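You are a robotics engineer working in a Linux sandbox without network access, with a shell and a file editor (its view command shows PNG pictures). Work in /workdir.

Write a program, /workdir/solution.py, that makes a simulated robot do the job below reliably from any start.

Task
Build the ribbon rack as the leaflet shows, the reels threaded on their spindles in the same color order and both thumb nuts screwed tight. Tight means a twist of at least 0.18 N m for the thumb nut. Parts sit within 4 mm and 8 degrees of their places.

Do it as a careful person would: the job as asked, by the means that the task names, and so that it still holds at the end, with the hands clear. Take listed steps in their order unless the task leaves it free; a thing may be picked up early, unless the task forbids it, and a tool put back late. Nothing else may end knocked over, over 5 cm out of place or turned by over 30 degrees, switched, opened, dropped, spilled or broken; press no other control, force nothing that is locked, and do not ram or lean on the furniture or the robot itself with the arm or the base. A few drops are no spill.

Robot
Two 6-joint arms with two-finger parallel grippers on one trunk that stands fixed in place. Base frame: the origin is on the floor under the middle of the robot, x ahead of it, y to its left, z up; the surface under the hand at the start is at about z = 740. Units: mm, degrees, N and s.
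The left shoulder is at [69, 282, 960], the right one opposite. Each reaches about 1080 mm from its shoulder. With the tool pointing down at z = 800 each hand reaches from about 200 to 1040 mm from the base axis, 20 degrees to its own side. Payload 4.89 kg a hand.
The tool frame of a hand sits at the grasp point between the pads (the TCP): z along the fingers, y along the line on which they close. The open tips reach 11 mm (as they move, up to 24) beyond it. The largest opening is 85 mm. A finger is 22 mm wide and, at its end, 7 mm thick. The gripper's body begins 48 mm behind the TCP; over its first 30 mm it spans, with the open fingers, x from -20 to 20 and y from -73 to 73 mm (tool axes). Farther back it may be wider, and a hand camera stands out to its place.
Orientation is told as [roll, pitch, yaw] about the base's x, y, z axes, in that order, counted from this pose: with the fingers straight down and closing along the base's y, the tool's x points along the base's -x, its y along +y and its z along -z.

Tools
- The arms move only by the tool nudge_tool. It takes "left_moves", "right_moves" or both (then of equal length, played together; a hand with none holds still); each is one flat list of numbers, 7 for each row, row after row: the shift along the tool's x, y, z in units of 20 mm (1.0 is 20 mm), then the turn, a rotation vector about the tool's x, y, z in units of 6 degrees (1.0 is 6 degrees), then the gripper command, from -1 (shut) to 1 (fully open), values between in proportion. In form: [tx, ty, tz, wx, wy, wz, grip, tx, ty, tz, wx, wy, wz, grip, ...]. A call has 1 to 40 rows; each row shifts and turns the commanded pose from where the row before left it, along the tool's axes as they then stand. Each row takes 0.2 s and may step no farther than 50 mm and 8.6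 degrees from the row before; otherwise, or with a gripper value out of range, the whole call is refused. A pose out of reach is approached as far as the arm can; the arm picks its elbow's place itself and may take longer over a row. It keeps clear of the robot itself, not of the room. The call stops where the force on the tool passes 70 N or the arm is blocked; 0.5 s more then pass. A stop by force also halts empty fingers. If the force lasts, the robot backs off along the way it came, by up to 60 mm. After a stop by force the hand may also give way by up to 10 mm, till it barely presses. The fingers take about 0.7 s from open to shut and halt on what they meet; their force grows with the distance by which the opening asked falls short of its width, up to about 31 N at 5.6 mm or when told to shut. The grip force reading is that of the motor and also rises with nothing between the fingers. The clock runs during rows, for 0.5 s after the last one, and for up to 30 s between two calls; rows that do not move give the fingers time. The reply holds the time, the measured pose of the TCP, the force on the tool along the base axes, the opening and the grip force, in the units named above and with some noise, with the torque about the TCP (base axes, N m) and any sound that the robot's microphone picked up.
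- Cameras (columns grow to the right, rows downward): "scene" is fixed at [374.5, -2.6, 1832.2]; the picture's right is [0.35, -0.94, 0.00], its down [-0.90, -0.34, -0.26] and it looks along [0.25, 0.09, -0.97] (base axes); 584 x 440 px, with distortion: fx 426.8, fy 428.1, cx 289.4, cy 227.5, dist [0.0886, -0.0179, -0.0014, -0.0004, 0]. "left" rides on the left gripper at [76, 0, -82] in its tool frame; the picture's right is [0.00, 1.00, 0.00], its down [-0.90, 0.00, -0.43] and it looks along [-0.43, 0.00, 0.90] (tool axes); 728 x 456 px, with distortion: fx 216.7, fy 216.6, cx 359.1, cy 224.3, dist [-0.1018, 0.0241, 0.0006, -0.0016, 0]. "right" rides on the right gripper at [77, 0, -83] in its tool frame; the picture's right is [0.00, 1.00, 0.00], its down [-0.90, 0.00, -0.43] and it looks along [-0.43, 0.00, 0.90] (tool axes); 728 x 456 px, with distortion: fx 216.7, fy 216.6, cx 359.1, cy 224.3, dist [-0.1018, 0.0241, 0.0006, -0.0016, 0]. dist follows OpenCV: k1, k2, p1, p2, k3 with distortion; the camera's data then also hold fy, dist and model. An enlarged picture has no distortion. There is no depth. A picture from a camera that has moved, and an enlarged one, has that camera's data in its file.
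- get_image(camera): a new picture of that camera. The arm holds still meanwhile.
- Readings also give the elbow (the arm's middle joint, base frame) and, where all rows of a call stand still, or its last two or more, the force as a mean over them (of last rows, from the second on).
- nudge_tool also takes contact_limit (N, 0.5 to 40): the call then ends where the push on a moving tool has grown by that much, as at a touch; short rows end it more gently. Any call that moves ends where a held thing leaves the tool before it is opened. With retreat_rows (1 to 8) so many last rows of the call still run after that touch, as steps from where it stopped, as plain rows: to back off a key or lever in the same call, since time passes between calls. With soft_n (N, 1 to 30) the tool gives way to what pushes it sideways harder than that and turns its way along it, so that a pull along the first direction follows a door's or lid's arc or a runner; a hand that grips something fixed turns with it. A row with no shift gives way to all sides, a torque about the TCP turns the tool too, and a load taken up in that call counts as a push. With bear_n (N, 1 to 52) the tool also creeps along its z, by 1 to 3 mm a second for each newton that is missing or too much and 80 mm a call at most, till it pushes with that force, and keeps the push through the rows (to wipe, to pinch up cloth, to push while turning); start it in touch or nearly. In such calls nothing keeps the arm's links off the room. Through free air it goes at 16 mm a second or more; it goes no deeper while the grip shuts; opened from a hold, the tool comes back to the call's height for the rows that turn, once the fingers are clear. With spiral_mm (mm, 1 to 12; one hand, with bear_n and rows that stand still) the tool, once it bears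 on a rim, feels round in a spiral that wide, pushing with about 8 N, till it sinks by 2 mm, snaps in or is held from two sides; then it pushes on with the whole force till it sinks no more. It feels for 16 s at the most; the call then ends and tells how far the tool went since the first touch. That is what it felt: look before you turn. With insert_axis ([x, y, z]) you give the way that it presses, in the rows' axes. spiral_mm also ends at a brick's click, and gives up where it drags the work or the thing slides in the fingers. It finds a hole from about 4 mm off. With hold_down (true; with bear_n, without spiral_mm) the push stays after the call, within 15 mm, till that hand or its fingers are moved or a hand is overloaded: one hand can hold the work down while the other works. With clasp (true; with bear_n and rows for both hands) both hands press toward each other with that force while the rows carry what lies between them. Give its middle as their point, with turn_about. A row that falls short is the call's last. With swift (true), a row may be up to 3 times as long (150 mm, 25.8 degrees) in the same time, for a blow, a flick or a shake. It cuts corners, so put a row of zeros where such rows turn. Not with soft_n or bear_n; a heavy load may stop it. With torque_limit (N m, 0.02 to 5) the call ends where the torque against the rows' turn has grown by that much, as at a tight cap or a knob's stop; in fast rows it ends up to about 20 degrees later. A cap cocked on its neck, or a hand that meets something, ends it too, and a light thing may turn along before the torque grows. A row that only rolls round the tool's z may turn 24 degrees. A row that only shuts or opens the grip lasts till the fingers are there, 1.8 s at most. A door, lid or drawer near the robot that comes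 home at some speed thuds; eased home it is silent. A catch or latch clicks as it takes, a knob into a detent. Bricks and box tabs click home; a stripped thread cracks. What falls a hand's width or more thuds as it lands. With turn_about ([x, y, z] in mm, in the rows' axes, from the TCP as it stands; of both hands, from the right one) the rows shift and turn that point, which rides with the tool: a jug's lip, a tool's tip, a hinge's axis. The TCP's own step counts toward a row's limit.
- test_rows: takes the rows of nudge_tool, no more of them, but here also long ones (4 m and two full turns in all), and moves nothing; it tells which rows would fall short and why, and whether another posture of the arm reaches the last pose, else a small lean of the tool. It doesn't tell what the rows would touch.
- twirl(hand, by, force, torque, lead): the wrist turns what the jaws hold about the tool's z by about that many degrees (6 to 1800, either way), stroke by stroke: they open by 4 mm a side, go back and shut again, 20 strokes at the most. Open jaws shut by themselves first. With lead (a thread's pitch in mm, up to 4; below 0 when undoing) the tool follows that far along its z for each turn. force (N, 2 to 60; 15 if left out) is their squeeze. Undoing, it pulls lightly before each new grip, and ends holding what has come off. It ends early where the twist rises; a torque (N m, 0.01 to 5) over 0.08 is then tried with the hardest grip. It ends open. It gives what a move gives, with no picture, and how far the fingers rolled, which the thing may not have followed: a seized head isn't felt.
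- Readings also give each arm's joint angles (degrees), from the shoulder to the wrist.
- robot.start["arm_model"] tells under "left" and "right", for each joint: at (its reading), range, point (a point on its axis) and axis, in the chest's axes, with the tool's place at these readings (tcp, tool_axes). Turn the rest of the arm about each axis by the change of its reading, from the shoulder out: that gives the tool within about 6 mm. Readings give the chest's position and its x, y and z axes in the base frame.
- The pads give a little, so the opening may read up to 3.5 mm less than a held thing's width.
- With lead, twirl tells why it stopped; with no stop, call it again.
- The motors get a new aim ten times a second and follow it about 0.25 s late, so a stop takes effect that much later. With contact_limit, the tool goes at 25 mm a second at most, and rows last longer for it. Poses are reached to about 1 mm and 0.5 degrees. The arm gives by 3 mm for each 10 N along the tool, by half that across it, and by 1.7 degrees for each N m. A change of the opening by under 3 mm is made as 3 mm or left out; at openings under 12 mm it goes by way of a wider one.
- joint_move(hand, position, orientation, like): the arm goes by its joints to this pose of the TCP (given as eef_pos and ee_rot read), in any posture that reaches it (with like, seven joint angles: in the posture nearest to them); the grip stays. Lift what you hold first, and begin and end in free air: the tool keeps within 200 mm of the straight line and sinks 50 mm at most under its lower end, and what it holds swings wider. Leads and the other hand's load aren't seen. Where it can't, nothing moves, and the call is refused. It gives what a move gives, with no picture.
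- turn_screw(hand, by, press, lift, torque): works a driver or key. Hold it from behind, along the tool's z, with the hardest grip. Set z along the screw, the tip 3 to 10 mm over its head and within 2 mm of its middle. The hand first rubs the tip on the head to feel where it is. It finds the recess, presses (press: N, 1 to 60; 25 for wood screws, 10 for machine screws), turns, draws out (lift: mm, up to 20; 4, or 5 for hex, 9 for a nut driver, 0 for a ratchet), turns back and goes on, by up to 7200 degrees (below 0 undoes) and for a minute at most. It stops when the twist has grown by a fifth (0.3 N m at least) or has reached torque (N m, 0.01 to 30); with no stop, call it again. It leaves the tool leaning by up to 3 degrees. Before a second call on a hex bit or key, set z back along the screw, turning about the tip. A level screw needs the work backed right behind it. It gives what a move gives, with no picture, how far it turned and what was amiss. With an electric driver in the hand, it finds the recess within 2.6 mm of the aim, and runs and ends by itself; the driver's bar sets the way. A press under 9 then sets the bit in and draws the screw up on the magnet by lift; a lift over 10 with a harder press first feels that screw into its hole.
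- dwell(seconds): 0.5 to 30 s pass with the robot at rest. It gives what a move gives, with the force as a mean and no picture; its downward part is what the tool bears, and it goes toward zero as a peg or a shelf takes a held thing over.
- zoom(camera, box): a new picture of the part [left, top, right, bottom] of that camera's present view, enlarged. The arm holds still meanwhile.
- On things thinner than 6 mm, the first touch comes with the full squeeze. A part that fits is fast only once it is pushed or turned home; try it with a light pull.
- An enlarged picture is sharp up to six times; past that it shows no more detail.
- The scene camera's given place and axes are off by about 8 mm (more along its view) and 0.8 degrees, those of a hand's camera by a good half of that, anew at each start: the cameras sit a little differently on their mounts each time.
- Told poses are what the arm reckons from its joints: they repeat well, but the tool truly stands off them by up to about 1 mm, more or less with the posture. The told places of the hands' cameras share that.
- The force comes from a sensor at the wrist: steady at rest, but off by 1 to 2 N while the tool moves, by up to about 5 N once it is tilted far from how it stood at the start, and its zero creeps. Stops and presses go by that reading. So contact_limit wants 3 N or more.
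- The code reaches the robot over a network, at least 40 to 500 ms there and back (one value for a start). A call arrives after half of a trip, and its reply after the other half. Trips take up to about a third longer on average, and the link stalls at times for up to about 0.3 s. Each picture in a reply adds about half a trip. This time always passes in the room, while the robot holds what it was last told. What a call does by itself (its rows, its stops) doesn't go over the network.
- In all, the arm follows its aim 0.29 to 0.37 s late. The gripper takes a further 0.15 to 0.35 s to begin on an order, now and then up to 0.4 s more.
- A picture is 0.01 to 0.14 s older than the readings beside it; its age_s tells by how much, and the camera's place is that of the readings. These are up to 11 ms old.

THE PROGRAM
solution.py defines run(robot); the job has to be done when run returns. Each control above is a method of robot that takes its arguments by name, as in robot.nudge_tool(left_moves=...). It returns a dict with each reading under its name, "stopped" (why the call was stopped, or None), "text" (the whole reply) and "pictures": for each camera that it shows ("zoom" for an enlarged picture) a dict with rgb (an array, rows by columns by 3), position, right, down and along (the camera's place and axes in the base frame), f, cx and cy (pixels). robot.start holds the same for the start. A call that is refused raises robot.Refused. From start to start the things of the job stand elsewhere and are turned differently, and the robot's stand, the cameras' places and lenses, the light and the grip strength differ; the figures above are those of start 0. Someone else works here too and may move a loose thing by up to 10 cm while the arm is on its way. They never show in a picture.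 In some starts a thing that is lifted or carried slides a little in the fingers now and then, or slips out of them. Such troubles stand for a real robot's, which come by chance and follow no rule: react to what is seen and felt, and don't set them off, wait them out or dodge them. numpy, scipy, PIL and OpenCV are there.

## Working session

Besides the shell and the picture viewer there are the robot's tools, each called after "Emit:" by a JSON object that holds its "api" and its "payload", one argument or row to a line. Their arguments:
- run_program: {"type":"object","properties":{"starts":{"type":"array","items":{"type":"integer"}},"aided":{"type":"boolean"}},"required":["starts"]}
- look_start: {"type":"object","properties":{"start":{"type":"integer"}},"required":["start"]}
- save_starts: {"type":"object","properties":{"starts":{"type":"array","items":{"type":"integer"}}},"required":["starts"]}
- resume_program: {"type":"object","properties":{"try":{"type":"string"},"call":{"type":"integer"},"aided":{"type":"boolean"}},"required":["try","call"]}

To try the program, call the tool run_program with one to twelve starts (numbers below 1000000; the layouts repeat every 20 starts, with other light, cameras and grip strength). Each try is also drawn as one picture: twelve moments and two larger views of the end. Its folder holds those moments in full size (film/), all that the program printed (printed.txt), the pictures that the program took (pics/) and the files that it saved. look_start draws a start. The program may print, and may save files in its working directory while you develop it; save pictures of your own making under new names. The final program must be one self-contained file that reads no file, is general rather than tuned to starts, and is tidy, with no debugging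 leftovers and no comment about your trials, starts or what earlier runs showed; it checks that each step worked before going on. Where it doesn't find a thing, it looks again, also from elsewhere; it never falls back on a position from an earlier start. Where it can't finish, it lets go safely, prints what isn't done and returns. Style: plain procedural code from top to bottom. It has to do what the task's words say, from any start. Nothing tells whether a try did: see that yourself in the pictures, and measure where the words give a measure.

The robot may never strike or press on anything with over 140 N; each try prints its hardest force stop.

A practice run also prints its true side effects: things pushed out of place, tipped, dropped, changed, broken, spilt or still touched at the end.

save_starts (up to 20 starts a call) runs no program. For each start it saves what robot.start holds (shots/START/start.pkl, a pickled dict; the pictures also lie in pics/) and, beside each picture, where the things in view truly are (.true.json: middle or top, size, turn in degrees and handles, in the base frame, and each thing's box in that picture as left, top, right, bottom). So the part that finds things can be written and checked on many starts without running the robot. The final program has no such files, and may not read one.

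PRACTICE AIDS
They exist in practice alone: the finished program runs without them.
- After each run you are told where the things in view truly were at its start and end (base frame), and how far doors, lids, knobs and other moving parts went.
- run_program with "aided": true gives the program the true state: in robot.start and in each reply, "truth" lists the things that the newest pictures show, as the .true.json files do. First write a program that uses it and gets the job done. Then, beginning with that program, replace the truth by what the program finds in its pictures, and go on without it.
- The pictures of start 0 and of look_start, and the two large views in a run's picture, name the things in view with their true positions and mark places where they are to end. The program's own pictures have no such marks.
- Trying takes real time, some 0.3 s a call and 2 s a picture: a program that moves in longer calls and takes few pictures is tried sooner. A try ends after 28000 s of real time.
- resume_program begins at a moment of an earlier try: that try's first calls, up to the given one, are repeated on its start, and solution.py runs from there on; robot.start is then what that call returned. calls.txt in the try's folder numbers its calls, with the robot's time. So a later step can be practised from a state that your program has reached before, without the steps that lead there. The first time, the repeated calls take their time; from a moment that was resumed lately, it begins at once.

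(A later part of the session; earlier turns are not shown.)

View /workdir/v/a484.png

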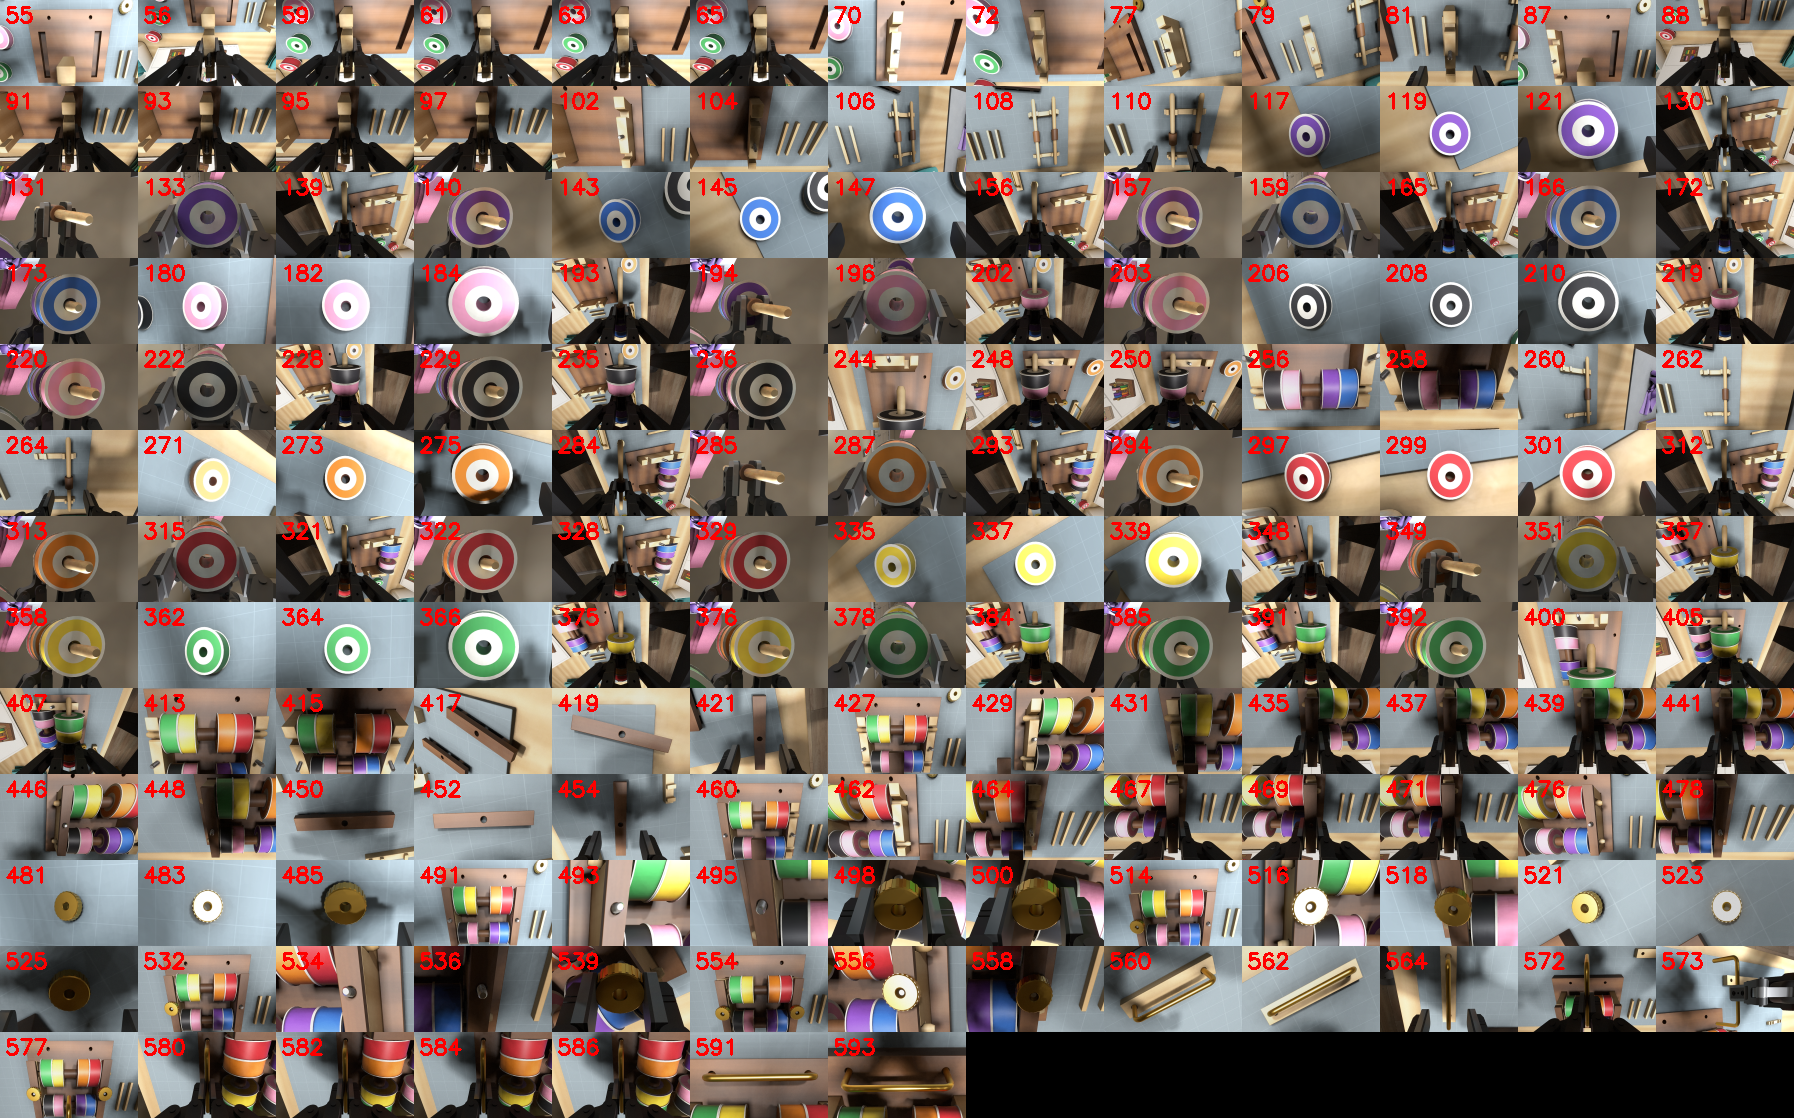

